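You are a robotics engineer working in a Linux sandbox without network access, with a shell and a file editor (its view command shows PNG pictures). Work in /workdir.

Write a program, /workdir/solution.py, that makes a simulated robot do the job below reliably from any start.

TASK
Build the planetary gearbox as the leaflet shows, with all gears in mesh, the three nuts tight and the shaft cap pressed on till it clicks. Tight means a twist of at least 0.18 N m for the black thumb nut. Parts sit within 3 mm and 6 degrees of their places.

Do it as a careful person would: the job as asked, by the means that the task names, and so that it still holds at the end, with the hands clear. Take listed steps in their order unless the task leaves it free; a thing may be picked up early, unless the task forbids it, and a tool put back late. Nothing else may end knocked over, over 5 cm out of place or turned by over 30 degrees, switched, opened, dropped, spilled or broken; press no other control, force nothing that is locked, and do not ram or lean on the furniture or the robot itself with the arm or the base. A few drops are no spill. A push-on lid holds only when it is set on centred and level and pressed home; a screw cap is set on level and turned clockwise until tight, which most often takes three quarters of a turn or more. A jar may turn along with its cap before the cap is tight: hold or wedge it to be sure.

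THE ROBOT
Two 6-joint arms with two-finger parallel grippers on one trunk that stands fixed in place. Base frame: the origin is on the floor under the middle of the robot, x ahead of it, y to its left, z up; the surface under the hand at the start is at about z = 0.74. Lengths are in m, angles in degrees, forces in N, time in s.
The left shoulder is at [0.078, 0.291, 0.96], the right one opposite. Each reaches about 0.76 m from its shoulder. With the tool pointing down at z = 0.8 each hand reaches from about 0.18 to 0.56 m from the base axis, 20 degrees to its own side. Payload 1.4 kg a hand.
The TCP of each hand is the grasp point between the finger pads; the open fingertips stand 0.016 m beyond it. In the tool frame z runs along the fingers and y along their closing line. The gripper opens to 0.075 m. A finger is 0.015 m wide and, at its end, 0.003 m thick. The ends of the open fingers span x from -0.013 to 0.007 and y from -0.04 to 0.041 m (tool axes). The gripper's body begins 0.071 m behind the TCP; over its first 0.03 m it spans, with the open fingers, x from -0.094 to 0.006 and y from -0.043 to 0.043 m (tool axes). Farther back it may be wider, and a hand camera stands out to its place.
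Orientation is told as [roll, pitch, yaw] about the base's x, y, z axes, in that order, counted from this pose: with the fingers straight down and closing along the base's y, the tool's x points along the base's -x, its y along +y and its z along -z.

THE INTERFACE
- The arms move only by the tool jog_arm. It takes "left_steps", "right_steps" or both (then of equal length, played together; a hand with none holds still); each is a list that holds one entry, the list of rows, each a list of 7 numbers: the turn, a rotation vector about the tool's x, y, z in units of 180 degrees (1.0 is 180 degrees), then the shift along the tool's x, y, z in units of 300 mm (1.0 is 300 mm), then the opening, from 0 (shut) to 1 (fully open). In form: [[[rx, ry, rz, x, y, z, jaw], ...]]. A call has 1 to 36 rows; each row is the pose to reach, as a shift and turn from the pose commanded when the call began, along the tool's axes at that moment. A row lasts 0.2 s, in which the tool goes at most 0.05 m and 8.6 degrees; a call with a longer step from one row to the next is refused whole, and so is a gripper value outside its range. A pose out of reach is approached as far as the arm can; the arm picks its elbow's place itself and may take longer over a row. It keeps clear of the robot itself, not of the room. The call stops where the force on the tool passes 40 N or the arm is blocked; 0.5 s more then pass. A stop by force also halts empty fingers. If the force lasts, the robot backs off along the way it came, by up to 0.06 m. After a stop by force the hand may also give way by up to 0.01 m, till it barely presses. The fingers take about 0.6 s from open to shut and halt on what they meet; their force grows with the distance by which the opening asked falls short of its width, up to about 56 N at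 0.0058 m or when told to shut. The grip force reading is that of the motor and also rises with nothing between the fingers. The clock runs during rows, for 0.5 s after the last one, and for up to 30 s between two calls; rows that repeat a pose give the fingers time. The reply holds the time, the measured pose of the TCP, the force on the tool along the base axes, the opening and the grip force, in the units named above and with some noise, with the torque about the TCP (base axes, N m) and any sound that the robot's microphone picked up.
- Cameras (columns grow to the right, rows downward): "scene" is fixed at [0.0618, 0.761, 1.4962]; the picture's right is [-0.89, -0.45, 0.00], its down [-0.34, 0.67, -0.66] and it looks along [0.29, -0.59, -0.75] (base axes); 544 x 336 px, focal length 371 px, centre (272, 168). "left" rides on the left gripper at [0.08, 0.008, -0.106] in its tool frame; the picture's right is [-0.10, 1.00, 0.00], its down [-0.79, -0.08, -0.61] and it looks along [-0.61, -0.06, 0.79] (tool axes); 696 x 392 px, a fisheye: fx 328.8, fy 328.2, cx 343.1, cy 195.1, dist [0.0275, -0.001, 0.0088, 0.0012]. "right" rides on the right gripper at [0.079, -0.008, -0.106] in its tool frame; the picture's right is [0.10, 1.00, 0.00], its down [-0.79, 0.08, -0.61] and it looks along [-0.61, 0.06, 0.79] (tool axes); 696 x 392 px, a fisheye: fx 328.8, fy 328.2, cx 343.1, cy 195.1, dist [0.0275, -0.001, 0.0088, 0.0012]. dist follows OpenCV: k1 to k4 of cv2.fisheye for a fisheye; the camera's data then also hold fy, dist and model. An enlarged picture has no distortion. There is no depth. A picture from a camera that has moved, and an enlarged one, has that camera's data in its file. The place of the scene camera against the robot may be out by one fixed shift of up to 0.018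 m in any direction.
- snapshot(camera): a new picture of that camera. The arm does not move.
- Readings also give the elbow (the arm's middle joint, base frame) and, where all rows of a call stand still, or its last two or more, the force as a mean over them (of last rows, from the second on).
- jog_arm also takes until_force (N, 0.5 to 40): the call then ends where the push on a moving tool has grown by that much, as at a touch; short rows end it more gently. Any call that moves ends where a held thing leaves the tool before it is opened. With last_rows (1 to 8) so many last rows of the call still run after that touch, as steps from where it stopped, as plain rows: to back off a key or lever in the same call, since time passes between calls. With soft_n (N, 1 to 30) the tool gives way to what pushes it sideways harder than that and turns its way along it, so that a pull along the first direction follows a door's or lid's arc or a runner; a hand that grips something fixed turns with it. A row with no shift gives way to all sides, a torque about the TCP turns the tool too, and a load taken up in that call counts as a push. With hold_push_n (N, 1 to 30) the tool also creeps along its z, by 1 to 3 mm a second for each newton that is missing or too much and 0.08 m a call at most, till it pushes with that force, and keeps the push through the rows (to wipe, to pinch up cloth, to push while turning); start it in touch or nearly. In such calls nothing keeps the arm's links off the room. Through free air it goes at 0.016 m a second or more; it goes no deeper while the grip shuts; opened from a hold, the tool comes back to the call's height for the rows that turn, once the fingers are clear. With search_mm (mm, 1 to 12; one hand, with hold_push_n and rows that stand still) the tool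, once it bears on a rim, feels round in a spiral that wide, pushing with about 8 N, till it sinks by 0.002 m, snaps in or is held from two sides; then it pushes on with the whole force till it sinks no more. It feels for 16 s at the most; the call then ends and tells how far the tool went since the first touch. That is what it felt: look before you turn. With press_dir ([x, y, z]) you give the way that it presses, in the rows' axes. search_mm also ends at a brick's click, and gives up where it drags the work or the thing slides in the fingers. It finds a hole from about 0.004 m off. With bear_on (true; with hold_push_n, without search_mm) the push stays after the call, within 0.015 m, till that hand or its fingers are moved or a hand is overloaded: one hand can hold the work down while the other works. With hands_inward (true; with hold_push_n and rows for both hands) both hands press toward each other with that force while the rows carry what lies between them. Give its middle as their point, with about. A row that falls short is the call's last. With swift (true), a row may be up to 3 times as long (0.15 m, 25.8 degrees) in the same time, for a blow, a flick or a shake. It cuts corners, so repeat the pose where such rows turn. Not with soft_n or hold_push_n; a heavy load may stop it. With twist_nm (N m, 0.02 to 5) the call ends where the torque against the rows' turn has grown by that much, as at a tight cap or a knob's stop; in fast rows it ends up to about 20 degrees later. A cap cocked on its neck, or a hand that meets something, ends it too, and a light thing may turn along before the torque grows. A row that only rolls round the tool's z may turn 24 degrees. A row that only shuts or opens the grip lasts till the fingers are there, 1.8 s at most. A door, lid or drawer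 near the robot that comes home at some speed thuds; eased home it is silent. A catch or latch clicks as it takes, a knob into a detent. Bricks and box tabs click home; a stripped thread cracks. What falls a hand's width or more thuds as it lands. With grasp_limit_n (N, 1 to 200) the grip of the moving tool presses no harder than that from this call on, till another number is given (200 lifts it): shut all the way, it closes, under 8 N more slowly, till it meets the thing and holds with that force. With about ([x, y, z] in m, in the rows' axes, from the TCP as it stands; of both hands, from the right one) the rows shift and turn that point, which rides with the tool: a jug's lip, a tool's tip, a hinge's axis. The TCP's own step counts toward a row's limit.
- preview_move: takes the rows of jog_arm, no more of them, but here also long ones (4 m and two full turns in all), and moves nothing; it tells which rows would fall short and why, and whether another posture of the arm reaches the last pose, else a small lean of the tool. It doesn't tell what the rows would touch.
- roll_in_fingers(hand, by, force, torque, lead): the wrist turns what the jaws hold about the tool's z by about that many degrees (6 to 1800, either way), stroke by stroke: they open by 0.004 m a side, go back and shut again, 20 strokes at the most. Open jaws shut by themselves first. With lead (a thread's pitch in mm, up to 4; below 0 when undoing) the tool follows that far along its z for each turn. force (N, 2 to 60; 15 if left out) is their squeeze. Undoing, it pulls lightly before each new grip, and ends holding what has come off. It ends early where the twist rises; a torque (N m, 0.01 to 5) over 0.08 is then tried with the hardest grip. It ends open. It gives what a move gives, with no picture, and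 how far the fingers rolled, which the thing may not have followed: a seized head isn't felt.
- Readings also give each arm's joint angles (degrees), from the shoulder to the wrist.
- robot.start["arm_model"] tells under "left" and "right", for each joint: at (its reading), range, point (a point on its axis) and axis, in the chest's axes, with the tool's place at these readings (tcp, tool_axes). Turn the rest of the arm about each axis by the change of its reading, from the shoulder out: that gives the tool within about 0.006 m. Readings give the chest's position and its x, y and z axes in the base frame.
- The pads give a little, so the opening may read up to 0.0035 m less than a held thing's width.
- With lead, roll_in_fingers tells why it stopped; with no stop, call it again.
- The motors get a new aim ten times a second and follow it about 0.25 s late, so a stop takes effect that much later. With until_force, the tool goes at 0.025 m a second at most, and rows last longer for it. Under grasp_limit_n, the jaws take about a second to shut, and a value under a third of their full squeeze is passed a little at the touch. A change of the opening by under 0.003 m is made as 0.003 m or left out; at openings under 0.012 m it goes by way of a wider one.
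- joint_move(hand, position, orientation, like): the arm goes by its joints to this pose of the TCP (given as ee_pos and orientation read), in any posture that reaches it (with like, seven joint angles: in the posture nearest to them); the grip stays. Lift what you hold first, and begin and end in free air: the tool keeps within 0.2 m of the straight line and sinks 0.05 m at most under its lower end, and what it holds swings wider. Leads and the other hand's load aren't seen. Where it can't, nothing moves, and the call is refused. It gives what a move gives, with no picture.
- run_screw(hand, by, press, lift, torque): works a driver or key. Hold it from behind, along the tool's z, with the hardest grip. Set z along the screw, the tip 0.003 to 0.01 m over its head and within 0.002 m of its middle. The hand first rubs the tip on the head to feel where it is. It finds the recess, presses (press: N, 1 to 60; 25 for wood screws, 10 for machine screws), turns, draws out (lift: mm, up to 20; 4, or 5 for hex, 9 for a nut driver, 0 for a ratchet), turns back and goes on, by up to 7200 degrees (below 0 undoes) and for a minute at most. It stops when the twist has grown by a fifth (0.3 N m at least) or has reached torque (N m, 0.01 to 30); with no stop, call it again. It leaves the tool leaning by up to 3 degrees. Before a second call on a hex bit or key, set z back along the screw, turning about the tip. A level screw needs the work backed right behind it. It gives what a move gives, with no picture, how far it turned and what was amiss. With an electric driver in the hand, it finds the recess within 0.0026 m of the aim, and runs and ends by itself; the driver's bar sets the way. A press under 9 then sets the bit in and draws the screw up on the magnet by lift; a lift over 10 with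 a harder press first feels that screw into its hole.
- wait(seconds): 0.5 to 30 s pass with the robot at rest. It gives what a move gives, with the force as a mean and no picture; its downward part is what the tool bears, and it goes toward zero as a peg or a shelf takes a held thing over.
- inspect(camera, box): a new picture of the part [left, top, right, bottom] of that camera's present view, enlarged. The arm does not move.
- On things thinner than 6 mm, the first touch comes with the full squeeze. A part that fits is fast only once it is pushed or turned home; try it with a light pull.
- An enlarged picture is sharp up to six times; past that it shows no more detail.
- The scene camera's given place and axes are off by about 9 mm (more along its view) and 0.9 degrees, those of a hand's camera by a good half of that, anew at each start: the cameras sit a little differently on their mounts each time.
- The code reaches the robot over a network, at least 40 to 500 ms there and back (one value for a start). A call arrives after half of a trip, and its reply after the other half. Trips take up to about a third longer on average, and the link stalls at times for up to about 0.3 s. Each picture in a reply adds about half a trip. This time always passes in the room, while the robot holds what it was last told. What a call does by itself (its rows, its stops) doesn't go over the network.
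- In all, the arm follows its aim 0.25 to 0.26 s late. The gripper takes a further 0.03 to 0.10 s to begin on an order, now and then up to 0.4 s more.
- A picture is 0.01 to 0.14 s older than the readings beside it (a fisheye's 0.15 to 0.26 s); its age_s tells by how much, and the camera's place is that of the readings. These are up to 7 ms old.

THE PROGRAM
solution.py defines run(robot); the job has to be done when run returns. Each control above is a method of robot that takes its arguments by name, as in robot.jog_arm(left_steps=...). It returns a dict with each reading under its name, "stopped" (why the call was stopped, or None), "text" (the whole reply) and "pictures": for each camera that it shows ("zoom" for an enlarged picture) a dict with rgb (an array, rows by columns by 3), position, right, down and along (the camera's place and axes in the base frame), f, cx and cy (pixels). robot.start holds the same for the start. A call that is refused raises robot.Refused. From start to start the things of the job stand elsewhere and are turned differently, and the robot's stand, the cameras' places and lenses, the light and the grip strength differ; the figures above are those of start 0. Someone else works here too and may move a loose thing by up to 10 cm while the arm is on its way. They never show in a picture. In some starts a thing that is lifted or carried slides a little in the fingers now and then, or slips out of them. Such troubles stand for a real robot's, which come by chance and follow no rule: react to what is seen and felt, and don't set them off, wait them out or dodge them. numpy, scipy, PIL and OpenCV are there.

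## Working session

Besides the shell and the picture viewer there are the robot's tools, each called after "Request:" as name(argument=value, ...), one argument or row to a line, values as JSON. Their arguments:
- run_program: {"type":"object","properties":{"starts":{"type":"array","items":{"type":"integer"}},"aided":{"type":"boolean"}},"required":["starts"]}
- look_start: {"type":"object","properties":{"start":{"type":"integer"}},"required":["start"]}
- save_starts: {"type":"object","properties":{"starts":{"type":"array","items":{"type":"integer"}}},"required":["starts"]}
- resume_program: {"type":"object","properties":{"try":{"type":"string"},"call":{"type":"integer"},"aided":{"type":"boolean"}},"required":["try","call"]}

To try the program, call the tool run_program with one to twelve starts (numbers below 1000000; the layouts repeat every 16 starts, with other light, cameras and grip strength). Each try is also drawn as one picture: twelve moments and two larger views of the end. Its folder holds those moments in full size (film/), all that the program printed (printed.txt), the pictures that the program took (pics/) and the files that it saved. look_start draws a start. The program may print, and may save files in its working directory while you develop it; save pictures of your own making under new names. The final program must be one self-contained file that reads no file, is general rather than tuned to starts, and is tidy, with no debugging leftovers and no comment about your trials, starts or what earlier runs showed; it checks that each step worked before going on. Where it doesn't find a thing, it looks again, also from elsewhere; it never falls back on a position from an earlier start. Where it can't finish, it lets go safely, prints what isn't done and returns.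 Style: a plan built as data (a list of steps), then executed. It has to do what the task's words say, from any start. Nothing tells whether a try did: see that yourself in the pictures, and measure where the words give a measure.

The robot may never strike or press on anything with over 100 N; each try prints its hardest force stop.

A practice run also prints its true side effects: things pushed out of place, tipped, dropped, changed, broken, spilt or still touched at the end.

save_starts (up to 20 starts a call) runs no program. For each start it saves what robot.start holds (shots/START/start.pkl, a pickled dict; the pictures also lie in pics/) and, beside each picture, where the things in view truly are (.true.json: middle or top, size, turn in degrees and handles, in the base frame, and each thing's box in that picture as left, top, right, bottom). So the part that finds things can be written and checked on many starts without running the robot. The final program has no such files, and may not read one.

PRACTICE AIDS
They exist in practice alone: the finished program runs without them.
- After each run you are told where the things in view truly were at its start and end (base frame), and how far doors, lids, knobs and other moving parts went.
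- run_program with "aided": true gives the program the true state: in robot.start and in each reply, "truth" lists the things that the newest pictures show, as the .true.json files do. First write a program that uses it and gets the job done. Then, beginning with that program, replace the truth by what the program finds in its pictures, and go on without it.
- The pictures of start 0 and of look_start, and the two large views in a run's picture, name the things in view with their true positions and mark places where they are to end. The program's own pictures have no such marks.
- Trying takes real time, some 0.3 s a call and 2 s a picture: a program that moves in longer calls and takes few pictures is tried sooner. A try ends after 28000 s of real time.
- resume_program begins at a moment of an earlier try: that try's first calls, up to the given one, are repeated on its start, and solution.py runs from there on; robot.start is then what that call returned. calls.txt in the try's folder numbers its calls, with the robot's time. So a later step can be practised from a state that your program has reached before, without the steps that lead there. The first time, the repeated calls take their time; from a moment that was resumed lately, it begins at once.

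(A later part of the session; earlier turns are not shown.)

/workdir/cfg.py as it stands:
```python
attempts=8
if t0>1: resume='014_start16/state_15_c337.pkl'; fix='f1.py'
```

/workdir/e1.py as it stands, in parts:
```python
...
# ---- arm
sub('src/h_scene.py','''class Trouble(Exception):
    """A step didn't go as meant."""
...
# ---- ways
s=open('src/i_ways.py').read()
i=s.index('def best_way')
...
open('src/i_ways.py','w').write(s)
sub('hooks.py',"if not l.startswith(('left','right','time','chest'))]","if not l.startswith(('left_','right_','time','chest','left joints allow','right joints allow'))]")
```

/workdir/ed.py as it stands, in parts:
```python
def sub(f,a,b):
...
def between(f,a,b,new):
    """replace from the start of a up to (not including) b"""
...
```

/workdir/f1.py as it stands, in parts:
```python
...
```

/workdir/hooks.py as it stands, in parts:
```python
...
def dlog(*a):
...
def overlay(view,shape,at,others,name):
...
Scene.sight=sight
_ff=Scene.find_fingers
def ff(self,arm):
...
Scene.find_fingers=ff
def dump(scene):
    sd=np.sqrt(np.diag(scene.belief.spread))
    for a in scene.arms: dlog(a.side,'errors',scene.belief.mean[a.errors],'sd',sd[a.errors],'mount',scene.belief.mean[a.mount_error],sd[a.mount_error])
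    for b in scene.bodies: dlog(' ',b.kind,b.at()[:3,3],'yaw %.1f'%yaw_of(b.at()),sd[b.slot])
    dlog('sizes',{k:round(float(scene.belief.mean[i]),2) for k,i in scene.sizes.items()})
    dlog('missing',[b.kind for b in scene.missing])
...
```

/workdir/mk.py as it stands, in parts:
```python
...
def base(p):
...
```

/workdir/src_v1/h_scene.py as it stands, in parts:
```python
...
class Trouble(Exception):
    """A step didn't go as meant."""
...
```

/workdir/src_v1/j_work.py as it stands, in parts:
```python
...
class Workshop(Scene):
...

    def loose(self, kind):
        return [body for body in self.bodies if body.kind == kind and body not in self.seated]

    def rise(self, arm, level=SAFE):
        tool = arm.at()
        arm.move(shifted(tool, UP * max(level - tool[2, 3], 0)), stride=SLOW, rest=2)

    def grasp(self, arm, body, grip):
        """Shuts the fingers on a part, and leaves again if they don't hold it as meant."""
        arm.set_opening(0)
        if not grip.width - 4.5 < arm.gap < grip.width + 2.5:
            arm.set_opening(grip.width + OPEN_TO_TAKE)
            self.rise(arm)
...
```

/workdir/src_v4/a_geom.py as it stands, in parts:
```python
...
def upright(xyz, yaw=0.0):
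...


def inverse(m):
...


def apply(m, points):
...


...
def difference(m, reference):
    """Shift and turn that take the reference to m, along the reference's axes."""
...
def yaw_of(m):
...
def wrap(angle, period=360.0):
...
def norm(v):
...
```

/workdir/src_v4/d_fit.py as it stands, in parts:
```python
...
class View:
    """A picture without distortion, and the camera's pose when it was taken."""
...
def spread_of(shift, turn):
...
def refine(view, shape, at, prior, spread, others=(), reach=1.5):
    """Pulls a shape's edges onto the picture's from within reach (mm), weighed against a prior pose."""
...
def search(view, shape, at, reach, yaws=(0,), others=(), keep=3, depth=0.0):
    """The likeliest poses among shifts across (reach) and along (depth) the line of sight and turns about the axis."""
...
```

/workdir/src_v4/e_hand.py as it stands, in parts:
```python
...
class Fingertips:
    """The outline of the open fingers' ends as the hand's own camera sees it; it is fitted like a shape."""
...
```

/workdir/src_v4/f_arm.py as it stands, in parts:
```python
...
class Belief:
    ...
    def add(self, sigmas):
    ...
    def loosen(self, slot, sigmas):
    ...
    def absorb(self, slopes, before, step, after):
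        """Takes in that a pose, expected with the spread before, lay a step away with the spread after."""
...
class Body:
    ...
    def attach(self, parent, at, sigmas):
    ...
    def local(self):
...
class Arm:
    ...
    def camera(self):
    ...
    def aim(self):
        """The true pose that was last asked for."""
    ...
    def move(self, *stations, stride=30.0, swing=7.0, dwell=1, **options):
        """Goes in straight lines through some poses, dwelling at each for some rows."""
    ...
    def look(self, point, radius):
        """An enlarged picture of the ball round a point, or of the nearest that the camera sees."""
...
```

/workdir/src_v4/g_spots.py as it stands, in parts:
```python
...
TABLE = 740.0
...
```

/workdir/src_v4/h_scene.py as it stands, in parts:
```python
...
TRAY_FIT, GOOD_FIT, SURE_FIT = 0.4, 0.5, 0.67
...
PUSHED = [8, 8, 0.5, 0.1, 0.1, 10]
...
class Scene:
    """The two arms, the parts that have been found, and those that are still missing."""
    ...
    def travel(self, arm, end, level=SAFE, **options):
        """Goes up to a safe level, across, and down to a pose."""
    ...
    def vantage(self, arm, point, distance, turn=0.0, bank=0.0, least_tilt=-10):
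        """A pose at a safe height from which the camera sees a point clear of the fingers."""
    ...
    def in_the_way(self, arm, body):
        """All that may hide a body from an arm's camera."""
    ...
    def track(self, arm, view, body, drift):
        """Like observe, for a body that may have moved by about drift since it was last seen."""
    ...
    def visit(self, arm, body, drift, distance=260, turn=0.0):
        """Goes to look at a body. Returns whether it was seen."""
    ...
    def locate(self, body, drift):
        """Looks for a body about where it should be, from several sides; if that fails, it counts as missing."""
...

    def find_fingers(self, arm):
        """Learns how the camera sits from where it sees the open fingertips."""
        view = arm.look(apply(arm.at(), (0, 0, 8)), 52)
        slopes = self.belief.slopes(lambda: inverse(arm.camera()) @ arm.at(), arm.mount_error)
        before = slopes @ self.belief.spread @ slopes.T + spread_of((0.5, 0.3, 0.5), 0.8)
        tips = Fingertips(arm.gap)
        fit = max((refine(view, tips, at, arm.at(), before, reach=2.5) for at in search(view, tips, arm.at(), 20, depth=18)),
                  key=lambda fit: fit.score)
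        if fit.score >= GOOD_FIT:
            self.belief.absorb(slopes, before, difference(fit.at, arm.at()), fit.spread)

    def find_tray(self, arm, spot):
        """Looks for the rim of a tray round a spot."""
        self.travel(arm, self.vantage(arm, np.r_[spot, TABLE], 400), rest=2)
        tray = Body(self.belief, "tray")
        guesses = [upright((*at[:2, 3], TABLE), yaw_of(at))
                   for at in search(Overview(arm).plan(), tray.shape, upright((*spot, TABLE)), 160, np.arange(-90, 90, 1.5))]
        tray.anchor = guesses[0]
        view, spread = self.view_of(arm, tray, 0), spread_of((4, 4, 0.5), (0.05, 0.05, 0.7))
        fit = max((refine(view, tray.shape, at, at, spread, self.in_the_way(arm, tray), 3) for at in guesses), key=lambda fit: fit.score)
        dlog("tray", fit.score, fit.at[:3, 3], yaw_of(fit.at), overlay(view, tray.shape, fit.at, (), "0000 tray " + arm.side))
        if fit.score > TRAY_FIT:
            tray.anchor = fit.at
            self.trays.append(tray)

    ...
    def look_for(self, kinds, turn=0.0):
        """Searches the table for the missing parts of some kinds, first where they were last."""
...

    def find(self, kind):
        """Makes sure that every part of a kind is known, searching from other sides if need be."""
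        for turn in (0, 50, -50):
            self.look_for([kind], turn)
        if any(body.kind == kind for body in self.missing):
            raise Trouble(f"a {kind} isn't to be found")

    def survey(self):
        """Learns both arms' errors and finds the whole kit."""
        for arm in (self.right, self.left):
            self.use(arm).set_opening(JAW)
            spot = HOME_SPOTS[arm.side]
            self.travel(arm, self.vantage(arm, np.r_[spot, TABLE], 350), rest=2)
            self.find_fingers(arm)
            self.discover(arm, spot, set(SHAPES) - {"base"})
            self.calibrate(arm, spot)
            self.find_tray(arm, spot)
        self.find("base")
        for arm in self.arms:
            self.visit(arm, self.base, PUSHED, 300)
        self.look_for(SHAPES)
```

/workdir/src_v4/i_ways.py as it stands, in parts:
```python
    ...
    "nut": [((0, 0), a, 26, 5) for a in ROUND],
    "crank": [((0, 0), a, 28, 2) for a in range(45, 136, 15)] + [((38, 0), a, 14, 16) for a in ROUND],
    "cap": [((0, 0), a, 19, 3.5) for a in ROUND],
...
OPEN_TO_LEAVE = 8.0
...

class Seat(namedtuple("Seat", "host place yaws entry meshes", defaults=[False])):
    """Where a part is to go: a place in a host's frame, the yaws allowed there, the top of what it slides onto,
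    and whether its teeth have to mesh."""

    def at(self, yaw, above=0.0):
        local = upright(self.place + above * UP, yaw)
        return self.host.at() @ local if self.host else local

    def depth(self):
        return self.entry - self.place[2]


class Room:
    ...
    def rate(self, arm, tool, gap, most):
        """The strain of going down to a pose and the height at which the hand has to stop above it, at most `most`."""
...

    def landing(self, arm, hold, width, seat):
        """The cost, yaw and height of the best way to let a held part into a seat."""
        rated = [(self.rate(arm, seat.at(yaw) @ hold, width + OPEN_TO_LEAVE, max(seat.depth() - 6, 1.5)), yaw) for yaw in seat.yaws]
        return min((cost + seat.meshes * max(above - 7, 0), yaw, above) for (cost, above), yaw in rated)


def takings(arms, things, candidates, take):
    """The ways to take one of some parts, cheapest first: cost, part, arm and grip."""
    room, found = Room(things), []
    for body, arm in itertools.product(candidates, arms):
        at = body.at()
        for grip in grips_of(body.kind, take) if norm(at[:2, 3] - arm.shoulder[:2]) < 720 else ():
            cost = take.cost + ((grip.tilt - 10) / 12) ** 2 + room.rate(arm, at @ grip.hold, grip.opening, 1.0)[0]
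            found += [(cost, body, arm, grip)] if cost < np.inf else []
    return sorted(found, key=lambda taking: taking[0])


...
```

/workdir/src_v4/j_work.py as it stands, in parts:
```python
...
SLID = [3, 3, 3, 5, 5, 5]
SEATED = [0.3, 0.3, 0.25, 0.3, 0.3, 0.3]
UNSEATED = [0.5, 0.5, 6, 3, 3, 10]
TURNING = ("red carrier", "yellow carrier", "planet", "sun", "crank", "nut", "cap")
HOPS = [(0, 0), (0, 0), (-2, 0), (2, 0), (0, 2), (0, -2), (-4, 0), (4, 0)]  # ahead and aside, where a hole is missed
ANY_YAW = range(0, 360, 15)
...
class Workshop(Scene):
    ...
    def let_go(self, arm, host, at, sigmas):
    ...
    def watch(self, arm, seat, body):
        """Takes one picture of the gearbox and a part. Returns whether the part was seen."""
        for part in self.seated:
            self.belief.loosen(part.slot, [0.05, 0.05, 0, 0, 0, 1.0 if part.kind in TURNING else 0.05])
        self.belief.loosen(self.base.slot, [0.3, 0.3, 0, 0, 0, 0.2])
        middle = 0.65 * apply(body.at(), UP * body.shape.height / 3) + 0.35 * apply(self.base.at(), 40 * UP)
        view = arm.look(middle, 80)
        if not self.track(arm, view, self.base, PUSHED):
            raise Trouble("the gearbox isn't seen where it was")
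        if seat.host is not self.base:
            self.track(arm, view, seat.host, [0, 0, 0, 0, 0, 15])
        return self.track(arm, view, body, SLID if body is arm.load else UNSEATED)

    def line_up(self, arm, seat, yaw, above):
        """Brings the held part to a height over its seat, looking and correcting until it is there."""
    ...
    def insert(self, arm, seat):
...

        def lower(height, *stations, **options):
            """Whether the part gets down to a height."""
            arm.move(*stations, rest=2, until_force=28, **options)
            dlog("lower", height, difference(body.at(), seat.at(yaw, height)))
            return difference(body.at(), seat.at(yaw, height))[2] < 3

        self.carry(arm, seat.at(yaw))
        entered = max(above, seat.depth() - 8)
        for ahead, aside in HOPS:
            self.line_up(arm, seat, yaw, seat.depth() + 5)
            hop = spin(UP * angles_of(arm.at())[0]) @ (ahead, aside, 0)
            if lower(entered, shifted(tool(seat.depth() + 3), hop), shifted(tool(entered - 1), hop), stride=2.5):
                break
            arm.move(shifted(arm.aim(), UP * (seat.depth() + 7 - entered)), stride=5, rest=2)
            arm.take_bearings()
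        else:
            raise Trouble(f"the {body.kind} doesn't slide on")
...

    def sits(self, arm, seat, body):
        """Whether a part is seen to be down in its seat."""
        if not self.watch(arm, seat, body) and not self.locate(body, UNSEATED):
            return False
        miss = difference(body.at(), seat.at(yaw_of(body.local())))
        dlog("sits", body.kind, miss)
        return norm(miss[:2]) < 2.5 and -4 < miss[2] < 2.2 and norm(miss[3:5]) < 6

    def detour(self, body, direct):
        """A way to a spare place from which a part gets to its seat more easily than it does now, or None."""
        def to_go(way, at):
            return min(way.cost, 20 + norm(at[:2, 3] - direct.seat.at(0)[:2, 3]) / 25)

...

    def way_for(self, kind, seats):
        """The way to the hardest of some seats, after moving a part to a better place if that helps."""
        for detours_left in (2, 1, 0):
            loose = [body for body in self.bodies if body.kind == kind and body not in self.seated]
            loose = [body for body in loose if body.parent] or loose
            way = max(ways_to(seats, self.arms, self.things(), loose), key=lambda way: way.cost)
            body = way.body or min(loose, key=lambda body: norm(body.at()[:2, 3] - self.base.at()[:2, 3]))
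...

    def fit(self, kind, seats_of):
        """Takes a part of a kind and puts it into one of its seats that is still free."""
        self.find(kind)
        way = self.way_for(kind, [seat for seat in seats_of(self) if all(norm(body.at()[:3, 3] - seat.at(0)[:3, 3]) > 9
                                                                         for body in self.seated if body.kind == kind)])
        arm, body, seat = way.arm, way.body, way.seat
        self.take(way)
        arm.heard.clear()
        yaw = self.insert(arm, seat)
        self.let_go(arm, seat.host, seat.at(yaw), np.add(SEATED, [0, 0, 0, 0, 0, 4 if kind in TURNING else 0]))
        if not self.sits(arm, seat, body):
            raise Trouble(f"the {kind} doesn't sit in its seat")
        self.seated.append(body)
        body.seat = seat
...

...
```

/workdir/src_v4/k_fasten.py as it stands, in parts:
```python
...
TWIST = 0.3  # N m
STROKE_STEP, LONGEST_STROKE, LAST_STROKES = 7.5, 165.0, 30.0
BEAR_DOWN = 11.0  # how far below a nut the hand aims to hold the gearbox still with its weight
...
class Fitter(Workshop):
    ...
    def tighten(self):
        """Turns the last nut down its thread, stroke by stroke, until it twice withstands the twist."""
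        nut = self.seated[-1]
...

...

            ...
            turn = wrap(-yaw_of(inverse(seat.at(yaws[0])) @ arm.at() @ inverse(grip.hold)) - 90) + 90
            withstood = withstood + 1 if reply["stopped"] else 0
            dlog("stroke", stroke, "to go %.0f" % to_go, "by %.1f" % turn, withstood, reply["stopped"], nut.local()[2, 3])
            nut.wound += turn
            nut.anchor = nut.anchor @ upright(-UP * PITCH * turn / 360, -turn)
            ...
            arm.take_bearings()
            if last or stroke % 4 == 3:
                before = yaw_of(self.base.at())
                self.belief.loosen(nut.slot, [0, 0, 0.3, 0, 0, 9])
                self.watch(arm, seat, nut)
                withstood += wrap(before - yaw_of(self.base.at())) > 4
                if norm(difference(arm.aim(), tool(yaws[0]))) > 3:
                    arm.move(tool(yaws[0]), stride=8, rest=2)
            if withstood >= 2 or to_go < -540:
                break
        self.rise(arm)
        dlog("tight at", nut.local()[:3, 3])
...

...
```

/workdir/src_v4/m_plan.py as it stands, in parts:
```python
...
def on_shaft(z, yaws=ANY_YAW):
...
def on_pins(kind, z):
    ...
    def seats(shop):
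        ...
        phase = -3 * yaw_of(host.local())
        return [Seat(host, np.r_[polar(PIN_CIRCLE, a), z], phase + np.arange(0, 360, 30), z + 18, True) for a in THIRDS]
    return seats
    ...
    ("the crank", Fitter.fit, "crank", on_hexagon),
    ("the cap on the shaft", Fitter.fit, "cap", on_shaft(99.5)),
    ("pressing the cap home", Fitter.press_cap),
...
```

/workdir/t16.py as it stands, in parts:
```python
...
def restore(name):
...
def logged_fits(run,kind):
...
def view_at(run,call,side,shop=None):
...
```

```bash
cd /workdir; cat > e2.py <<'E'
from ed import *
# 1 fingers
between('src/h_scene.py','    def find_fingers(self, arm):','    def find_tray(','''    def find_fingers(self, arm, spot):
        """Learns how the camera sits from the open fingertips, which stay put in pictures of changing ground."""
        slopes = self.belief.slopes(lambda: inverse(arm.camera()) @ arm.at(), arm.mount_error)
        before = slopes @ self.belief.spread @ slopes.T + spread_of((0.5, 0.3, 0.5), 0.8)
        tips, pictures = Fingertips(arm.gap), []
        for turns in ((40, -40, 0), (70, -70), (20, -20)):
            for tool in [self.vantage(arm, np.r_[spot, TABLE], 350, turn) for turn in turns]:
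                if tool is not None:
                    self.travel(arm, tool, rest=2)
                    view = arm.look(apply(arm.at(), (0, 0, 8)), 52)
                    pictures.append(view.rgb)
            view = View(np.median(pictures, axis=0), view.f, *view.centre, arm.camera())
            fit = max((refine(view, tips, at, arm.at(), before, reach=2.5)
                       for at in search(view, tips, arm.at(), 20, keep=6, depth=18)), key=lambda fit: fit.score)
            dlog("tips", arm.side, fit.score, difference(fit.at, arm.at()), overlay(view, tips, fit.at, (), "0000 tips " + arm.side))
            if fit.score >= SURE_FIT:
                break
        if fit.score < GOOD_FIT:
            raise Trouble("the fingertips aren't seen")
        self.belief.absorb(slopes, before, difference(fit.at, arm.at()), fit.spread)

''')
sub('src/h_scene.py','''            self.travel(arm, self.vantage(arm, np.r_[spot, TABLE], 350), rest=2)
            self.find_fingers(arm)
''','''            self.find_fingers(arm, spot)
''')
between('hooks.py','_ff=Scene.find_fingers','def dump(','')
# 8 find
between('src/h_scene.py','    def find(self, kind):','    def survey(','''    def loose(self, kind):
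        return [body for body in self.bodies if body.kind == kind and body.seat is None]

    def find(self, kind):
        """Searches for the missing parts of a kind, and from other sides too while none is at hand."""
        for turn in (0, 50, -50):
            self.look_for([kind], turn)
            if self.loose(kind):
                return
        raise Trouble(f"a {kind} isn't to be found")

''')
sub('src/j_work.py','''            loose = [body for body in self.bodies if body.kind == kind and body not in self.seated]
            loose = [body for body in loose if body.parent] or loose
''','''            loose = [body for body in self.loose(kind) if body.parent] or self.loose(kind)
''')
# 2 cap
sub('src/m_plan.py','on_shaft(99.5)','on_shaft(102.5)')
sub('src/j_work.py','''        arm.heard.clear()
''','''        for listener in self.arms:
            listener.heard.clear()
''')
# 3 landing
between('src/i_ways.py','    def landing(','def takings(','''    def landing(self, arm, hold, width, seat):
        """The cost, yaw and height of the best way to let a held part into a seat."""
        def rated(yaw):
            tool, most = seat.at(yaw) @ hold, max(seat.depth() - 6, 1.5)
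            cost, above = self.rate(arm, tool, width + OPEN_TO_LEAVE, most)
            if cost < np.inf:
                cost, above = max((cost, above), self.rate(arm, tool, width, most))
            return cost + seat.meshes * max(above - 7, 0), yaw, above

        return min(map(rated, seat.yaws))


''')
# 4 rim
sub('src/i_ways.py','''class Seat(namedtuple("Seat", "host place yaws entry meshes", defaults=[False])):
    """Where a part is to go: a place in a host's frame, the yaws allowed there, the top of what it slides onto,
    and whether its teeth have to mesh."""
''','''class Seat(namedtuple("Seat", "host place yaws entry meshes rim", defaults=[False, 0])):
    """Where a part is to go: a place in a host's frame, the yaws allowed there, the top of what it slides onto,
    whether its teeth have to mesh, and how high over the seat a rim stands close beside it."""
''')
sub('src/m_plan.py','z + 18, True)','z + 18, True, 28)')
sub('src/j_work.py','''        entered = max(above, seat.depth() - 8)
''','''        if seat.rim:
            self.line_up(arm, seat, yaw, seat.rim + 5)
        entered = max(above, seat.depth() - 8)
''')
# 5 host
sub('src/j_work.py','SEATED = [0.3, 0.3, 0.25, 0.3, 0.3, 0.3]','SEATED = [0.3, 0.3, 0.25, 0.15, 0.15, 0.3]')
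sub('src/j_work.py','''        for part in self.seated:
            self.belief.loosen(part.slot, [0.05, 0.05, 0, 0, 0, 1.0 if part.kind in TURNING else 0.05])
''','')
sub('src/j_work.py','''            self.track(arm, view, seat.host, [0, 0, 0, 0, 0, 15])
''','''            self.belief.loosen(seat.host.slot, [0.05, 0.05, 0, 0, 0, 1])
            self.track(arm, view, seat.host, [0, 0, 0, 0, 0, HOST_PLAY[seat.host.kind]])
''')
sub('src/j_work.py','HOPS = [','HOST_PLAY = {"red carrier": 15, "yellow carrier": 15, "sun": 3}  # by how much it may have turned between two looks\nHOPS = [')
# 6 blocked, sits
sub('src/j_work.py','''            return difference(body.at(), seat.at(yaw, height))[2] < 3
''','''            return difference(body.at(), seat.at(yaw, height))[2] + 0.3 * arm.force[2] < 4.2
''')
between('src/j_work.py','    def sits(','    def detour(','''    def sits(self, arm, seat, body, yaw):
        """Whether a part that was let go is down in its seat; in doubt, most of three looks decide."""
        votes = []
        for tool in (arm.aim(), *(self.vantage(arm, seat.at(0)[:3, 3], 240, turn) for turn in (60, -60))):
            if tool is None:
                continue
            if norm(difference(tool, arm.aim())) > 1:
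                self.travel(arm, tool, rest=2)
            body.attach(seat.host, seat.at(yaw), np.add(SEATED, [0, 0, 0, 0, 0, 4 * (body.kind in TURNING)]))
            if self.watch(arm, seat, body):
                miss = difference(body.at(), seat.at(yaw_of(body.local())))
                dlog("sits", body.kind, miss)
                votes.append(norm(miss[:2]) < 2.5 and -4 < miss[2] < 2.2 and norm(miss[3:5]) < 6)
            if sum(votes) > len(votes) / 2:
                return True
        if not votes:
            self.locate(body, UNSEATED)
        return False

''')
sub('src/j_work.py','''        self.let_go(arm, seat.host, seat.at(yaw), np.add(SEATED, [0, 0, 0, 0, 0, 4 if kind in TURNING else 0]))
        if not self.sits(arm, seat, body):
            raise Trouble(f"the {kind} doesn't sit in its seat")
''','''        self.let_go(arm, seat.host, seat.at(yaw), SEATED)
        if not self.sits(arm, seat, body, yaw):
            raise Trouble(f"the {kind} doesn't sit in its seat")
        body.attach(seat.host, seat.at(yaw_of(body.local())), SEATED)
''')
# 7 crank grips
sub('src/i_ways.py','for a in range(45, 136, 15)]','for a in (75, 90, 105)]')
# 9 tighten
sub('src/k_fasten.py','7.5, 165.0, 30.0','7.5, 165.0, 22.5')
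sub('src/k_fasten.py','''            withstood = withstood + 1 if reply["stopped"] else 0
            dlog("stroke", stroke, "to go %.0f" % to_go, "by %.1f" % turn, withstood, reply["stopped"], nut.local()[2, 3])
''','''            dlog("stroke", stroke, "to go %.0f" % to_go, "by %.1f" % turn, withstood, reply["stopped"], nut.local()[2, 3])
''')
sub('src/k_fasten.py','''            if last or stroke % 4 == 3:
                before = yaw_of(self.base.at())
                self.belief.loosen(nut.slot, [0, 0, 0.3, 0, 0, 9])
                self.watch(arm, seat, nut)
                withstood += wrap(before - yaw_of(self.base.at())) > 4
                if norm(difference(arm.aim(), tool(yaws[0]))) > 3:
                    arm.move(tool(yaws[0]), stride=8, rest=2)
''','''            before = yaw_of(self.base.at())
            if last or stroke % 4 == 3:
                self.belief.loosen(nut.slot, [0, 0, 0.3, 0, 0, 9])
                self.watch(arm, seat, nut)
                if norm(difference(arm.aim(), tool(yaws[0]))) > 3:
                    arm.move(tool(yaws[0]), stride=8, rest=2)
            signs = bool(reply["stopped"]) + bool(wrap(before - yaw_of(self.base.at())) > 4)
            withstood = withstood + signs if signs else 0
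''')
sub('src/k_fasten.py','until it twice withstands the twist."""','''until it twice withstands the twist:
        the hand is stopped by it, or the whole gearbox is dragged round."""''')
E
python e2.py && python build.py hooks.py m_dev.py; python lg.py 033_start24 660 680 | grep -vE ' crept| lag |colour|errors' | cut -c1-220
```

```text
[660 1495s] right 1 [267.5 105.3 850.5] [-2.0 -13.8 137.4] F [-2.6 -4.2 -0.6] T [0.28 -0.12 -0.03] gap 24.6 59.2
[661 1497s] right 5 [267.3 104.8 848.6] [-2.2 -13.8 137.4] F [-0.5 -3.5 10.0] T [0.02 0.1 0.01] gap 24.6 58.7
[662 1498s] right 9 {twist_nm: 0.3} [268. 104.4 850. ] [-2.3 -13.8 131.8] F [1.3 3.8 5.1] T [-0.19 0.06 -0.08] gap 24.6 59.2 stopped in row 3 (right hand): the torque grew by the amount asked; the commanded pose is now t
[662 1498s] stroke 16 to go -39 by 5.4 2 stopped in row 3 (right hand): the torque grew by the amount asked; the commanded pose is now the measured one 87.57064824211528
[663 1500s] right 7 {swift: True} [268. 106. 851.5] [-2.6 -13.8 137.4] F [-0.4 -0.2 0.4] T [0.0 -0.06 -0.03] gap 45.5 0.1
[664 1500s] fit 375 r base score 0.73 n 892 d [-0.27 -0.46 0.1 0.04 0.01 -0.13] at [330.49 69.45 739.08] yaw -85.0
[664 1500s] fit 376 r nut score 0.83 n 237 d [0.5 -1.74 1.89 -0.3 0.03 0.72] at [276.09 94.4 828.35] yaw 43.8
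[665 1503s] right 6 [268.9 104.9 895.6] [-2.1 -13.7 137.7] F [2.6 4.1 0.6] T [-0.05 0.01 0.02] gap 45.5 0.0
[665 1503s] tight at [-30.7 -53.6 87.5]
[665 1503s] STEP 23 the crank
[665 1503s] WAY (right 10 43) cost 0.0 None
[666 1510s] right 29 [526.4 -218. 817. ] [3.3 -12.6 -14.0] F [-0.1 -0.3 1.6] T [0.03 0.03 0.0] gap 42.6 0.0
[667 1510s] fit 377 r crank score 0.84 n 418 d [-0.08 -0.43 0.69 -0.06 0.07 0.01] at [522.51 -222.49 742.58] yaw 121.8
[668 1514s] right 11 {until_force: 30} [526.7 -216.3 765.3] [3.1 -12.2 -14.2] F [0.1 -0.6 1.6] T [0.03 0.0 0.06] gap 42.6 0.1
[669 1516s] right 1 [526.8 -216.8 765.1] [3.1 -12.0 -14.5] F [3.2 0.2 2.4] T [-0.03 0.09 -0.02] gap 24.6 58.9
[670 1519s] right 13 [527.1 -216.7 884.7] [3.0 -11.9 -14.5] F [-2.1 -0.3 -0.3] T [0.01 -0.03 0.02] gap 24.6 58.7
[671 1523s] right 18 [326.2 81.6 886.6] [4.2 -10.0 9.0] F [-2.2 -2.9 -0.5] T [-0.03 0.0 0.0] gap 24.6 58.7
[672 1523s] fit 378 r base score 0.69 n 1392 d [0.82 0.81 0.22 0.02 -0.09 -0.22] at [331.68 68.65 739.17] yaw -85.2
[672 1523s] fit 379 r sun score 0.66 n 354 d [0.28 -0.33 0.42 0.16 0.19 4.58] at [331.21 69.03 791.43] yaw -60.1
[672 1523s] fit 380 r sun score 0.66 n 354 d [0.27 -0.33 0.42 0.16 0.2 4.65] at [331.2 69.04 791.42] yaw -60.0
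[672 1523s] fit 381 r crank score 0.29 n 371 d [0.3 0.87 -1.7 -0.21 -1.61 2. ] at [330.69 70.8 860.19] yaw 147.6
[672 1523s] fit 382 r crank score 0.78 n 378 d [2.77 2.55 0.7 -0.65 -0.19 13.61] at [327.71 70.82 862.59] yaw 159.2
[672 1523s] miss [3.9 0.5 19.5 -0.4 -0.3 9.2]
[673 1528s] right 8 [329.8 81.2 868.8] [3.7 -9.4 -0.1] F [0.1 -0.5 0.1] T [-0.03 0.02 0.03] gap 24.6 58.9
[674 1528s] fit 383 r base score 0.77 n 1240 d [-0.03 -0.38 0.11 -0.01 -0.1 0.04] at [330.8 69.09 739.07] yaw -85.1
[674 1528s] fit 384 r sun score 0.65 n 203 d [0.06 -0.03 -0.18 0.68 -0.02 0.13] at [331.4 69.14 790.76] yaw -60.0
[674 1528s] fit 385 r sun score 0.66 n 203 d [0.06 -0.02 -0.21 0.68 -0.02 0.18] at [331.41 69.14 790.73] yaw -59.9
[674 1528s] fit 386 r crank score 0.78 n 379 d [0.08 0.06 0.06 0.01 -0.03 0.07] at [331.23 70.1 844.85] yaw 150.1
[674 1528s] miss [0.3 -0.8 1.9 0.0 -0.2 0.0]
[675 1532s] right 9 {until_force: 28} [329.6 80.6 860.6] [3.8 -9.4 -0.1] F [2.1 4.1 13.0] T [-0.32 0.05 0.0] gap 24.6 58.2
[675 1532s] lower 3.0 [0.2 -0.0 6.7 -0.0 -0.2 0.0]
[676 1534s] right 6 [329.4 81.1 868. ] [3.8 -9.4 -0.1] F [-1.3 -2.1 -1.3] T [-0.01 0.0 0.04] gap 24.6 58.4
[677 1534s] fit 387 r base score 0.78 n 1252 d [-0.37 -0.26 0.44 0.03 -0.07 0.1 ] at [330.78 69.46 739.39] yaw -85.0
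[677 1534s] fit 388 r sun score 0.65 n 181 d [-0.02 0.01 -0.17 0.53 -0.11 0.24] at [331.29 69.32 790.77] yaw -59.7
[677 1534s] fit 389 r sun score 0.66 n 181 d [-0.03 0.01 -0.18 0.54 -0.11 0.31] at [331.29 69.33 790.76] yaw -59.6
[677 1534s] fit 390 r crank score 0.80 n 378 d [0.06 0.06 0.05 0.05 -0.01 0.07] at [330.99 69.6 843.77] yaw 150.1
[677 1534s] miss [0.0 -0.3 0.8 0.1 -0.3 -0.1]
[678 1538s] right 10 {until_force: 28} [328.3 80.1 860.4] [3.7 -10.0 0.0] F [2.5 2.8 12.2] T [-0.12 0.06 0.01] gap 24.6 58.6
[678 1538s] lower 3.0 [0.4 1.0 6.4 -0.0 0.1 -0.1 ]
[679 1540s] right 6 [329.6 80.9 868.5] [3.8 -10.1 0.0] F [-3.1 -4.6 -0.7] T [0.05 0.02 -0.01] gap 24.6 58.0
[680 1540s] fit 391 r base score 0.78 n 1216 d [-0.24 -0.48 0.11 -0. -0.09 0.07] at [330.48 69.46 739.08] yaw -85.0
[680 1540s] fit 392 r sun score 0.64 n 203 d [0.01 -0.06 -0.03 0.38 -0.01 0.05] at [331.08 69.41 790.87] yaw -59.6
[680 1540s] fit 393 r sun score 0.64 n 202 d [0. -0.07 -0.01 0.39 -0.01 0.06] at [331.07 69.41 790.9 ] yaw -59.6
[680 1540s] fit 394 r crank score 0.79 n 378 d [0.05 0.06 0.08 0.02 0.02 0.08] at [332.04 69.48 844.53] yaw 150.2
[680 1540s] miss [-1.1 -0.7 1.5 -0.1 0.1 -0.1]
```

```bash
cd /workdir; for r in 24 34 37; do echo == $r; grep -E ' (sun) score|STEP (15|16|17|23|24)|lower 3.0|TROUBLE' runs/033_start$r/dev.txt | awk '/STEP 15/{p=1} p' | sed -E 's/ +/ /g; s/ \([0-9.]+s\)//; s/ d \[.*\] at/ at/' | cut -c1-110 | uniq -f 4 | head -48; done
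```

```text
== 24
[369 747s] STEP 15 the sun gear 
[376 765s] fit 278 r sun score 0.15 n 601 at [ 750.32 -112.1 742.22] yaw 15.9
[383 776s] fit 279 r sun score 0.79 n 658 at [ 263.99 -313.73 744.27] yaw -10.7
[383 776s] fit 280 r sun score 0.79 n 658 at [ 263.98 -313.73 744.3 ] yaw -10.7
[385 781s] fit 281 r sun score 0.83 n 655 at [ 264.17 -314.45 743.47] yaw -10.9
[390 793s] fit 283 r sun score 0.82 n 481 at [331.94 67.48 862.02] yaw -50.6
[392 796s] fit 285 r sun score 0.81 n 482 at [330.39 64.07 854.01] yaw -50.9
[394 798s] fit 287 r sun score 0.81 n 482 at [331.61 65.75 855.21] yaw -50.9
[396 802s] fit 289 r sun score 0.81 n 482 at [331.64 65.31 841.36] yaw -50.9
[401 816s] fit 291 r sun score 0.70 n 594 at [331.71 65.24 792.09] yaw -50.7
[401 816s] STEP 16 the bridge 
[416 846s] STEP 17 a nut on a post 
[665 1503s] STEP 23 the crank 
[672 1523s] fit 379 r sun score 0.66 n 354 at [331.21 69.03 791.43] yaw -60.1
[672 1523s] fit 380 r sun score 0.66 n 354 at [331.2 69.04 791.42] yaw -60.0
[674 1528s] fit 384 r sun score 0.65 n 203 at [331.4 69.14 790.76] yaw -60.0
[674 1528s] fit 385 r sun score 0.66 n 203 at [331.41 69.14 790.73] yaw -59.9
[675 1532s] lower 3.0 [ 0.27 -0.06 6.75 -0.03 -0.29 0.04]
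[677 1534s] fit 388 r sun score 0.65 n 181 at [331.29 69.32 790.77] yaw -59.7
[677 1534s] fit 389 r sun score 0.66 n 181 at [331.29 69.33 790.76] yaw -59.6
[678 1538s] lower 3.0 [ 0.43 1.09 6.42 -0.08 0.18 -0.1 ]
[680 1540s] fit 392 r sun score 0.64 n 203 at [331.08 69.41 790.87] yaw -59.6
[680 1540s] fit 393 r sun score 0.64 n 202 at [331.07 69.41 790.9 ] yaw -59.6
[682 1544s] fit 396 r sun score 0.69 n 185 at [330.91 69.62 790.67] yaw -59.4
[683 1548s] lower 3.0 [ 1.41 1.27 6.5 -0.02 0.03 -0.14]
[685 1550s] fit 399 r sun score 0.63 n 174 at [330.51 69.66 790.93] yaw -59.4
[685 1550s] fit 400 r sun score 0.72 n 159 at [330.55 69.69 790.5 ] yaw -88.8
[687 1554s] fit 403 r sun score 0.66 n 140 at [331.11 69.15 790.91] yaw -89.2
[687 1554s] fit 404 r sun score 0.66 n 140 at [331.1 69.15 790.94] yaw -89.3
[689 1557s] fit 407 r sun score 0.65 n 129 at [331.29 68.92 791.04] yaw -89.4
[689 1557s] fit 408 r sun score 0.67 n 129 at [331.35 68.82 790.84] yaw -119.5
[690 1561s] lower 3.0 [-1.96 0. 6.45 0.14 -0.41 -0.05]
[692 1563s] fit 411 r sun score 0.63 n 171 at [330.74 69.21 791.32] yaw -91.2
[692 1563s] fit 412 r sun score 0.70 n 172 at [330.95 69.16 790.86] yaw -120.8
[694 1567s] fit 415 r sun score 0.69 n 186 at [330.07 69.55 791.66] yaw -121.4
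[696 1570s] fit 418 r sun score 0.71 n 173 at [330.05 69.4 791.44] yaw -121.5
[697 1574s] lower 3.0 [ 0.67 -0.93 6.19 -0.13 -0.05 -0.22]
[699 1576s] fit 421 r sun score 0.72 n 228 at [329.8 69.56 791.82] yaw -122.0
[701 1579s] fit 424 r sun score 0.75 n 157 at [329.86 69.51 791.6 ] yaw -122.0
[703 1582s] fit 427 r sun score 0.79 n 164 at [330.14 69.38 791.7 ] yaw -122.1
[704 1586s] lower 3.0 [-1.51 1.37 6.08 0.06 -0.1 -0.15]
[706 1587s] fit 430 r sun score 0.75 n 169 at [329.64 69.57 792. ] yaw -122.4
[707 1592s] lower 3.0 [ 2.44 1.88 5.89 -0.08 0.07 -0.04]
[709 1593s] fit 433 r sun score 0.73 n 190 at [329.96 69.52 792.01] yaw -121.9
[711 1596s] fit 436 r sun score 0.75 n 161 at [330.47 69.26 791.81] yaw -122.4
[713 1599s] fit 439 r sun score 0.72 n 183 at [330.44 69.28 792.04] yaw -122.6
[715 1602s] fit 442 r sun score 0.76 n 170 at [330.3 69.6 792.21] yaw -122.7
[716 1606s] lower 3.0 [-3.9 0.12 5.66 0.36 -0.55 -0.23]
== 34
[605 1439s] STEP 15 the sun gear 
[608 1443s] fit 280 l sun score 0.15 n 463 at [543.24 -14.68 742.97] yaw -23.5
[612 1452s] fit 281 r sun score 0.09 n 636 at [ 619.6 -345.98 745.52] yaw -13.9
[619 1465s] fit 282 r sun score 0.82 n 481 at [ 232.53 -268.2 744.91] yaw -0.2
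[619 1465s] fit 283 r sun score 0.82 n 481 at [ 232.52 -268.2 744.93] yaw -0.2
[621 1470s] fit 284 r sun score 0.81 n 663 at [ 232.29 -267.97 744.07] yaw -0.2
[627 1485s] fit 286 r sun score 0.80 n 495 at [331.12 104.97 860.51] yaw 157.0
[630 1489s] fit 288 r sun score 0.81 n 495 at [330.47 107.13 855.93] yaw 157.3
[633 1493s] fit 290 r sun score 0.80 n 495 at [329.22 108.68 851.97] yaw 157.4
[636 1497s] fit 292 r sun score 0.80 n 495 at [329.75 109.71 855.13] yaw 157.4
[639 1501s] fit 294 r sun score 0.81 n 495 at [329.37 108.78 841.5 ] yaw 157.3
[644 1510s] fit 296 r sun score 0.77 n 605 at [329.44 108.76 791.81] yaw 157.6
[644 1510s] STEP 16 the bridge 
[662 1554s] STEP 17 a nut on a post 
[915 2236s] STEP 23 the crank 
[922 2253s] fit 382 r sun score 0.73 n 331 at [327.49 114.77 792.37] yaw 158.1
[924 2258s] fit 385 r sun score 0.57 n 216 at [328.25 114.83 791.23] yaw 158.6
[924 2258s] fit 386 r sun score 0.65 n 219 at [328.25 114.74 791.13] yaw 128.2
[926 2262s] fit 389 r sun score 0.56 n 287 at [327.7 115.79 791.26] yaw 129.6
[926 2262s] fit 390 r sun score 0.56 n 285 at [327.65 115.9 791.35] yaw 130.1
[928 2266s] fit 393 r sun score 0.55 n 275 at [328.14 115.99 790.55] yaw 130.4
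[928 2266s] fit 394 r sun score 0.57 n 267 at [328.22 115.62 790.6 ] yaw 98.9
[929 2270s] lower 3.0 [ 0.74 0.63 5.47 0.08 0.13 -0.26]
[931 2272s] fit 397 r sun score 0.58 n 255 at [328.12 116.22 790.69] yaw 130.3
[931 2272s] fit 398 r sun score 0.57 n 258 at [328.1 116.2 790.73] yaw 130.2
[933 2277s] fit 402 r sun score 0.59 n 257 at [328.4 115.93 790.49] yaw 129.7
[933 2277s] fit 403 r sun score 0.61 n 251 at [328.33 116.03 790.58] yaw 130.1
[934 2281s] lower 3.0 [ 0.74 -0.08 6.23 -0.25 -0.07 0.09]
[936 2283s] fit 406 r sun score 0.63 n 269 at [328.12 116.14 790.82] yaw 129.8
[936 2283s] fit 407 r sun score 0.64 n 269 at [328.08 116.12 790.9 ] yaw 129.7
[937 2288s] lower 3.0 [ 1.74 -0.84 5.84 -0.01 0.05 -0.05]
[939 2290s] fit 410 r sun score 0.59 n 248 at [328.43 116.02 790.51] yaw 129.8
[939 2290s] fit 411 r sun score 0.63 n 251 at [328.51 115.83 790.45] yaw 159.0
[941 2294s] fit 414 r sun score 0.62 n 251 at [328.28 116.2 790.69] yaw 129.9
[941 2294s] fit 415 r sun score 0.62 n 250 at [328.29 116.19 790.68] yaw 129.8
[942 2299s] lower 3.0 [-0.06 1.88 6.1 0.17 0.06 -0.29]
[944 2301s] fit 418 r sun score 0.60 n 264 at [328.87 115.89 790.68] yaw 129.8
[944 2301s] fit 419 r sun score 0.63 n 268 at [329.07 115.7 790.29] yaw 159.2
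[946 2305s] fit 422 r sun score 0.63 n 255 at [328.83 115.84 790.77] yaw 129.9
[946 2305s] fit 423 r sun score 0.68 n 268 at [328.92 115.58 790.64] yaw 158.9
[947 2310s] lower 3.0 [-1.23 -1.02 6.36 0.08 0.24 -0.18]
[949 2312s] fit 426 r sun score 0.62 n 263 at [328.79 115.89 790.68] yaw 130.2
[949 2312s] fit 427 r sun score 0.63 n 262 at [328.79 115.91 790.66] yaw 130.3
[951 2316s] fit 430 r sun score 0.60 n 245 at [329.08 115.94 790.45] yaw 130.3
[951 2316s] fit 431 r sun score 0.65 n 246 at [329.44 115.74 790.02] yaw 159.4
[952 2320s] lower 3.0 [ 2.17 0.78 5.96 0.1 -0.03 -0.17]
[954 2322s] fit 434 r sun score 0.64 n 260 at [328.88 115.86 790.69] yaw 130.5
[954 2322s] fit 435 r sun score 0.64 n 261 at [328.87 115.87 790.7 ] yaw 130.6
== 37
[333 707s] STEP 15 the sun gear 
[336 725s] fit 276 r sun score 0.83 n 648 at [ 381.43 -223.02 743.27] yaw -1.8
[347 753s] fit 277 l sun score 0.81 n 652 at [385.05 -16.63 743.54] yaw -1.7
[352 765s] fit 279 l sun score 0.68 n 505 at [412.19 162.36 861.6 ] yaw 77.2
[354 768s] fit 281 l sun score 0.71 n 503 at [413.23 161.71 855.52] yaw 77.5
[356 771s] fit 283 l sun score 0.68 n 503 at [412.59 161.11 840.77] yaw 77.6
[360 778s] fit 285 l sun score 0.70 n 602 at [411.9 161.28 793. ] yaw 77.7
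[360 778s] STEP 16 the bridge 
[376 812s] STEP 17 a nut on a post 
[632 1545s] STEP 23 the crank 
[636 1562s] TROUBLE Trouble('the grip on the crank missed')
[636 1562s] STEP 23 the crank 1
[642 1583s] TROUBLE Trouble("the crank doesn't lie as it did")
[642 1583s] STEP 23 the crank 2
[649 1609s] TROUBLE Trouble('the grip on the crank missed')
[649 1609s] STEP 23 the crank 3
[655 1631s] TROUBLE Trouble("the crank doesn't lie as it did")
[655 1631s] STEP 23 the crank 4
[675 1690s] fit 415 l sun score 0.70 n 321 at [411.61 166.96 792.93] yaw 73.8
[678 1698s] fit 419 l sun score 0.65 n 237 at [411.78 167.05 792.29] yaw 74.1
[678 1698s] fit 420 l sun score 0.66 n 237 at [411.79 167.06 792.29] yaw 74.2
[680 1706s] fit 424 l sun score 0.64 n 229 at [412.02 167.55 792.39] yaw 74.1
[680 1706s] fit 425 l sun score 0.64 n 230 at [412.02 167.56 792.39] yaw 74.1
[682 1713s] fit 429 l sun score 0.64 n 191 at [412.11 167.3 791.79] yaw 74.8
[682 1713s] fit 430 l sun score 0.66 n 190 at [412.15 167.3 791.7 ] yaw 75.1
[683 1721s] lower 3.0 [-0.92 0.9 -1.2 0.05 0.02 -0.03]
[684 1721s] fit 434 l sun score 0.67 n 173 at [411.76 166.85 790.91] yaw 74.2
[688 1730s] fit 438 l sun score 0.74 n 212 at [412.11 167.61 792.32] yaw 75.5
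[688 1730s] STEP 24 the cap on the shaft 
```

```bash
cd /workdir; cat > t28.py <<'E'
from t16 import *
import re
for run in sorted(glob.glob('runs/033_*')):
    run=os.path.basename(run); sts=sorted(glob.glob(f'runs/{run}/state_23*'))
    if not sts: continue
    c0=int(sts[0].split('_c')[-1][:-4]); shop=restore(sts[0]); sun=[b for b in shop.seated if b.kind=='sun'][0]
    # last few nut pictures (hex free) and first crank picture
    calls=[(c,s) for c,s,sc,p,y in logged_fits(run,'base') if c<=c0][-1:]+[(c,s) for c,s,sc,p,y in logged_fits(run,'sun') if c>c0][:1]
    out=[]
    for c,s in calls:
        view,arm,_=view_at(run,c,s,shop); arm.gap=25 if c>c0 else 45
        shop.track(arm,view,shop.base,PUSHED); view.camera=arm.camera()
        sc=[]
        for d in (0,30):
            at=sun.at()@upright((0,0,0),d)
            f=refine(view,sun.shape,at,at,spread_of(0.6,(0.3,0.3,5)),shop.in_the_way(arm,sun)); sc.append('%.2f/%d'%(f.score,f.count))
        out.append(sc)
    print(run,out)
E
python t28.py
```

```text
033_start23 [['0.77/328', '0.55/332'], ['0.71/349', '0.57/346']]
033_start24 [['0.70/232', '0.44/229'], ['0.66/350', '0.53/351']]
033_start26 [['0.68/403', '0.48/400'], ['0.71/385', '0.45/372']]
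033_start27 [['0.67/409', '0.52/423'], ['0.73/301', '0.53/296']]
033_start28 [['0.69/432', '0.53/424'], ['0.38/307', '0.33/300']]
033_start29 [['0.71/252', '0.37/247'], ['0.58/294', '0.46/273']]
033_start34 [['0.68/441', '0.49/426'], ['0.73/342', '0.63/335']]
033_start36 [['0.66/143', '0.66/142'], ['0.67/408', '0.53/402']]
033_start37 [['0.53/163', '0.48/159'], ['0.70/322', '0.59/323']]
```

```bash
cd /workdir; cat > e3.py <<'E'
from ed import *
sub('src/j_work.py','HOPS = [(0, 0), (0, 0), (-2, 0), (2, 0), (0, 2), (0, -2), (-4, 0), (4, 0)]  # ahead and aside, where a hole is missed',
 'HOPS = [(0, 0), (0, 0), (-1.5, 0), (1.5, 0), (0, 1.5), (0, -1.5), (0, 0), (-3, 0), (3, 0)]  # where a hole is missed')
between('src/j_work.py','''        self.find(kind)
        way = self.way_for''','''        arm, body, seat = way.arm''','''        self.find(kind)
        host = seats_of(self)[0].host
        if host is not self.base:
            self.visit(self.working, host, [0, 0, 0, 0, 0, 15])
        taken = [body.at()[:3, 3] for body in self.seated if body.kind == kind]
        way = self.way_for(kind, [seat for seat in seats_of(self) if all(norm(place - seat.at(0)[:3, 3]) > 9 for place in taken)])
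''')
E
python e3.py; python build.py hooks.py m_dev.py; echo "attempts=8" > cfg.py; sed -n '/def fit(self/,/def recover/p' src/j_work.py; sed -n '/def visit/,/def locate/p' src/h_scene.py
```

```text
    def fit(self, kind, seats_of):
        """Takes a part of a kind and puts it into one of its seats that is still free."""
        self.find(kind)
        host = seats_of(self)[0].host
        if host is not self.base:
            self.visit(self.working, host, [0, 0, 0, 0, 0, 15])
        taken = [body.at()[:3, 3] for body in self.seated if body.kind == kind]
        way = self.way_for(kind, [seat for seat in seats_of(self) if all(norm(place - seat.at(0)[:3, 3]) > 9 for place in taken)])
        arm, body, seat = way.arm, way.body, way.seat
        self.take(way)
        for listener in self.arms:
            listener.heard.clear()
        yaw = self.insert(arm, seat)
        self.let_go(arm, seat.host, seat.at(yaw), SEATED)
        if not self.sits(arm, seat, body, yaw):
            raise Trouble(f"the {kind} doesn't sit in its seat")
        body.attach(seat.host, seat.at(yaw_of(body.local())), SEATED)
        self.seated.append(body)
        body.seat = seat
        if kind not in TURNING:
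            self.base.shape = self.base.shape.joined(body.shape, upright(seat.place))
            self.bodies.remove(body)

    def recover(self):
    def visit(self, arm, body, drift, distance=260, turn=0.0):
        """Goes to look at a body. Returns whether it was seen."""
        tool = self.vantage(arm, apply(body.at(), UP * body.shape.height / 3), distance, turn)
        if tool is not None:
            self.travel(self.use(arm), tool, rest=2)
        return tool is not None and self.track(arm, self.view_of(arm, body, 30), body, drift)

    def locate(self, body, drift):
```

```bash
cd /workdir; echo "attempts=8; stop=9" > cfg.py
```

```text
(no output)
```

Request:
run_program(
  starts=[25],
)

```text
start 25: the program ran to its end; ended at 532 s after 231 calls; force stops 0; side effects: none; picture: runs/034_start25/film.png
truly, at the start (base frame, m): gearbox base middle [0.469, 0.001, 0.795], turned -103.0 degrees; red planet carrier middle [0.294, 0.225, 0.758], turned -87.0 degrees; yellow planet carrier middle [0.464, 0.214, 0.767], turned -112.0 degrees; ring gear middle [0.33, 0.381, 0.758], turned -125.0 degrees; planet gear middle [0.287, -0.16, 0.753], turned -90.0 degrees; planet gear middle [0.287, -0.228, 0.753], turned -73.0 degrees; planet gear middle [0.287, -0.296, 0.753], turned -56.0 degrees; ring gear middle [0.48, 0.378, 0.758], turned -97.0 degrees; planet gear middle [0.355, -0.164, 0.753], turned -81.0 degrees; planet gear middle [0.355, -0.232, 0.753], turned -64.0 degrees; planet gear middle [0.355, -0.3, 0.753], turned -47.0 degrees; sun gear middle [0.29, -0.37, 0.767], turned -90.0 degrees; gearbox bridge middle [0.462, -0.335, 0.748], turned -82.0 degrees; crank handle middle [0.502, -0.179, 0.76], turned -94.0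 degrees; white spacer middle [0.364, 0.287, 0.749], turned -97.0 degrees; white spacer middle [0.381, 0.236, 0.749], turned -97.0 degrees
truly, at the end (base frame, m): gearbox base middle [0.329, 0.01, 0.795], turned -108.0 degrees; red planet carrier middle [0.33, 0.003, 0.768], turned 12.0 degrees; yellow planet carrier middle [0.464, 0.214, 0.767], turned -112.0 degrees; ring gear middle [0.33, 0.382, 0.758], turned -125.0 degrees; planet gear middle [0.287, -0.16, 0.753], turned -90.0 degrees; planet gear middle [0.287, -0.228, 0.753], turned -73.0 degrees; planet gear middle [0.287, -0.296, 0.753], turned -56.0 degrees; ring gear middle [0.336, 0.008, 0.778], turned -108.0 degrees; planet gear middle [0.3, 0.02, 0.773], turned 163.0 degrees; planet gear middle [0.351, 0.03, 0.773], turned -110.0 degrees; planet gear middle [0.355, -0.3, 0.753], turned -47.0 degrees; sun gear middle [0.29, -0.37, 0.767], turned -90.0 degrees; gearbox bridge middle [0.462, -0.335, 0.748], turned -82.0 degrees; crank handle middle [0.502, -0.179, 0.76], turned -94.0 degrees; white spacer middle [0.316, 0.071, 0.759], turned -89.0 degrees; white spacer middle [0.388, -0.009, 0.759], turned -29.0 degrees
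steps done 9 of 26 cpu 85
```

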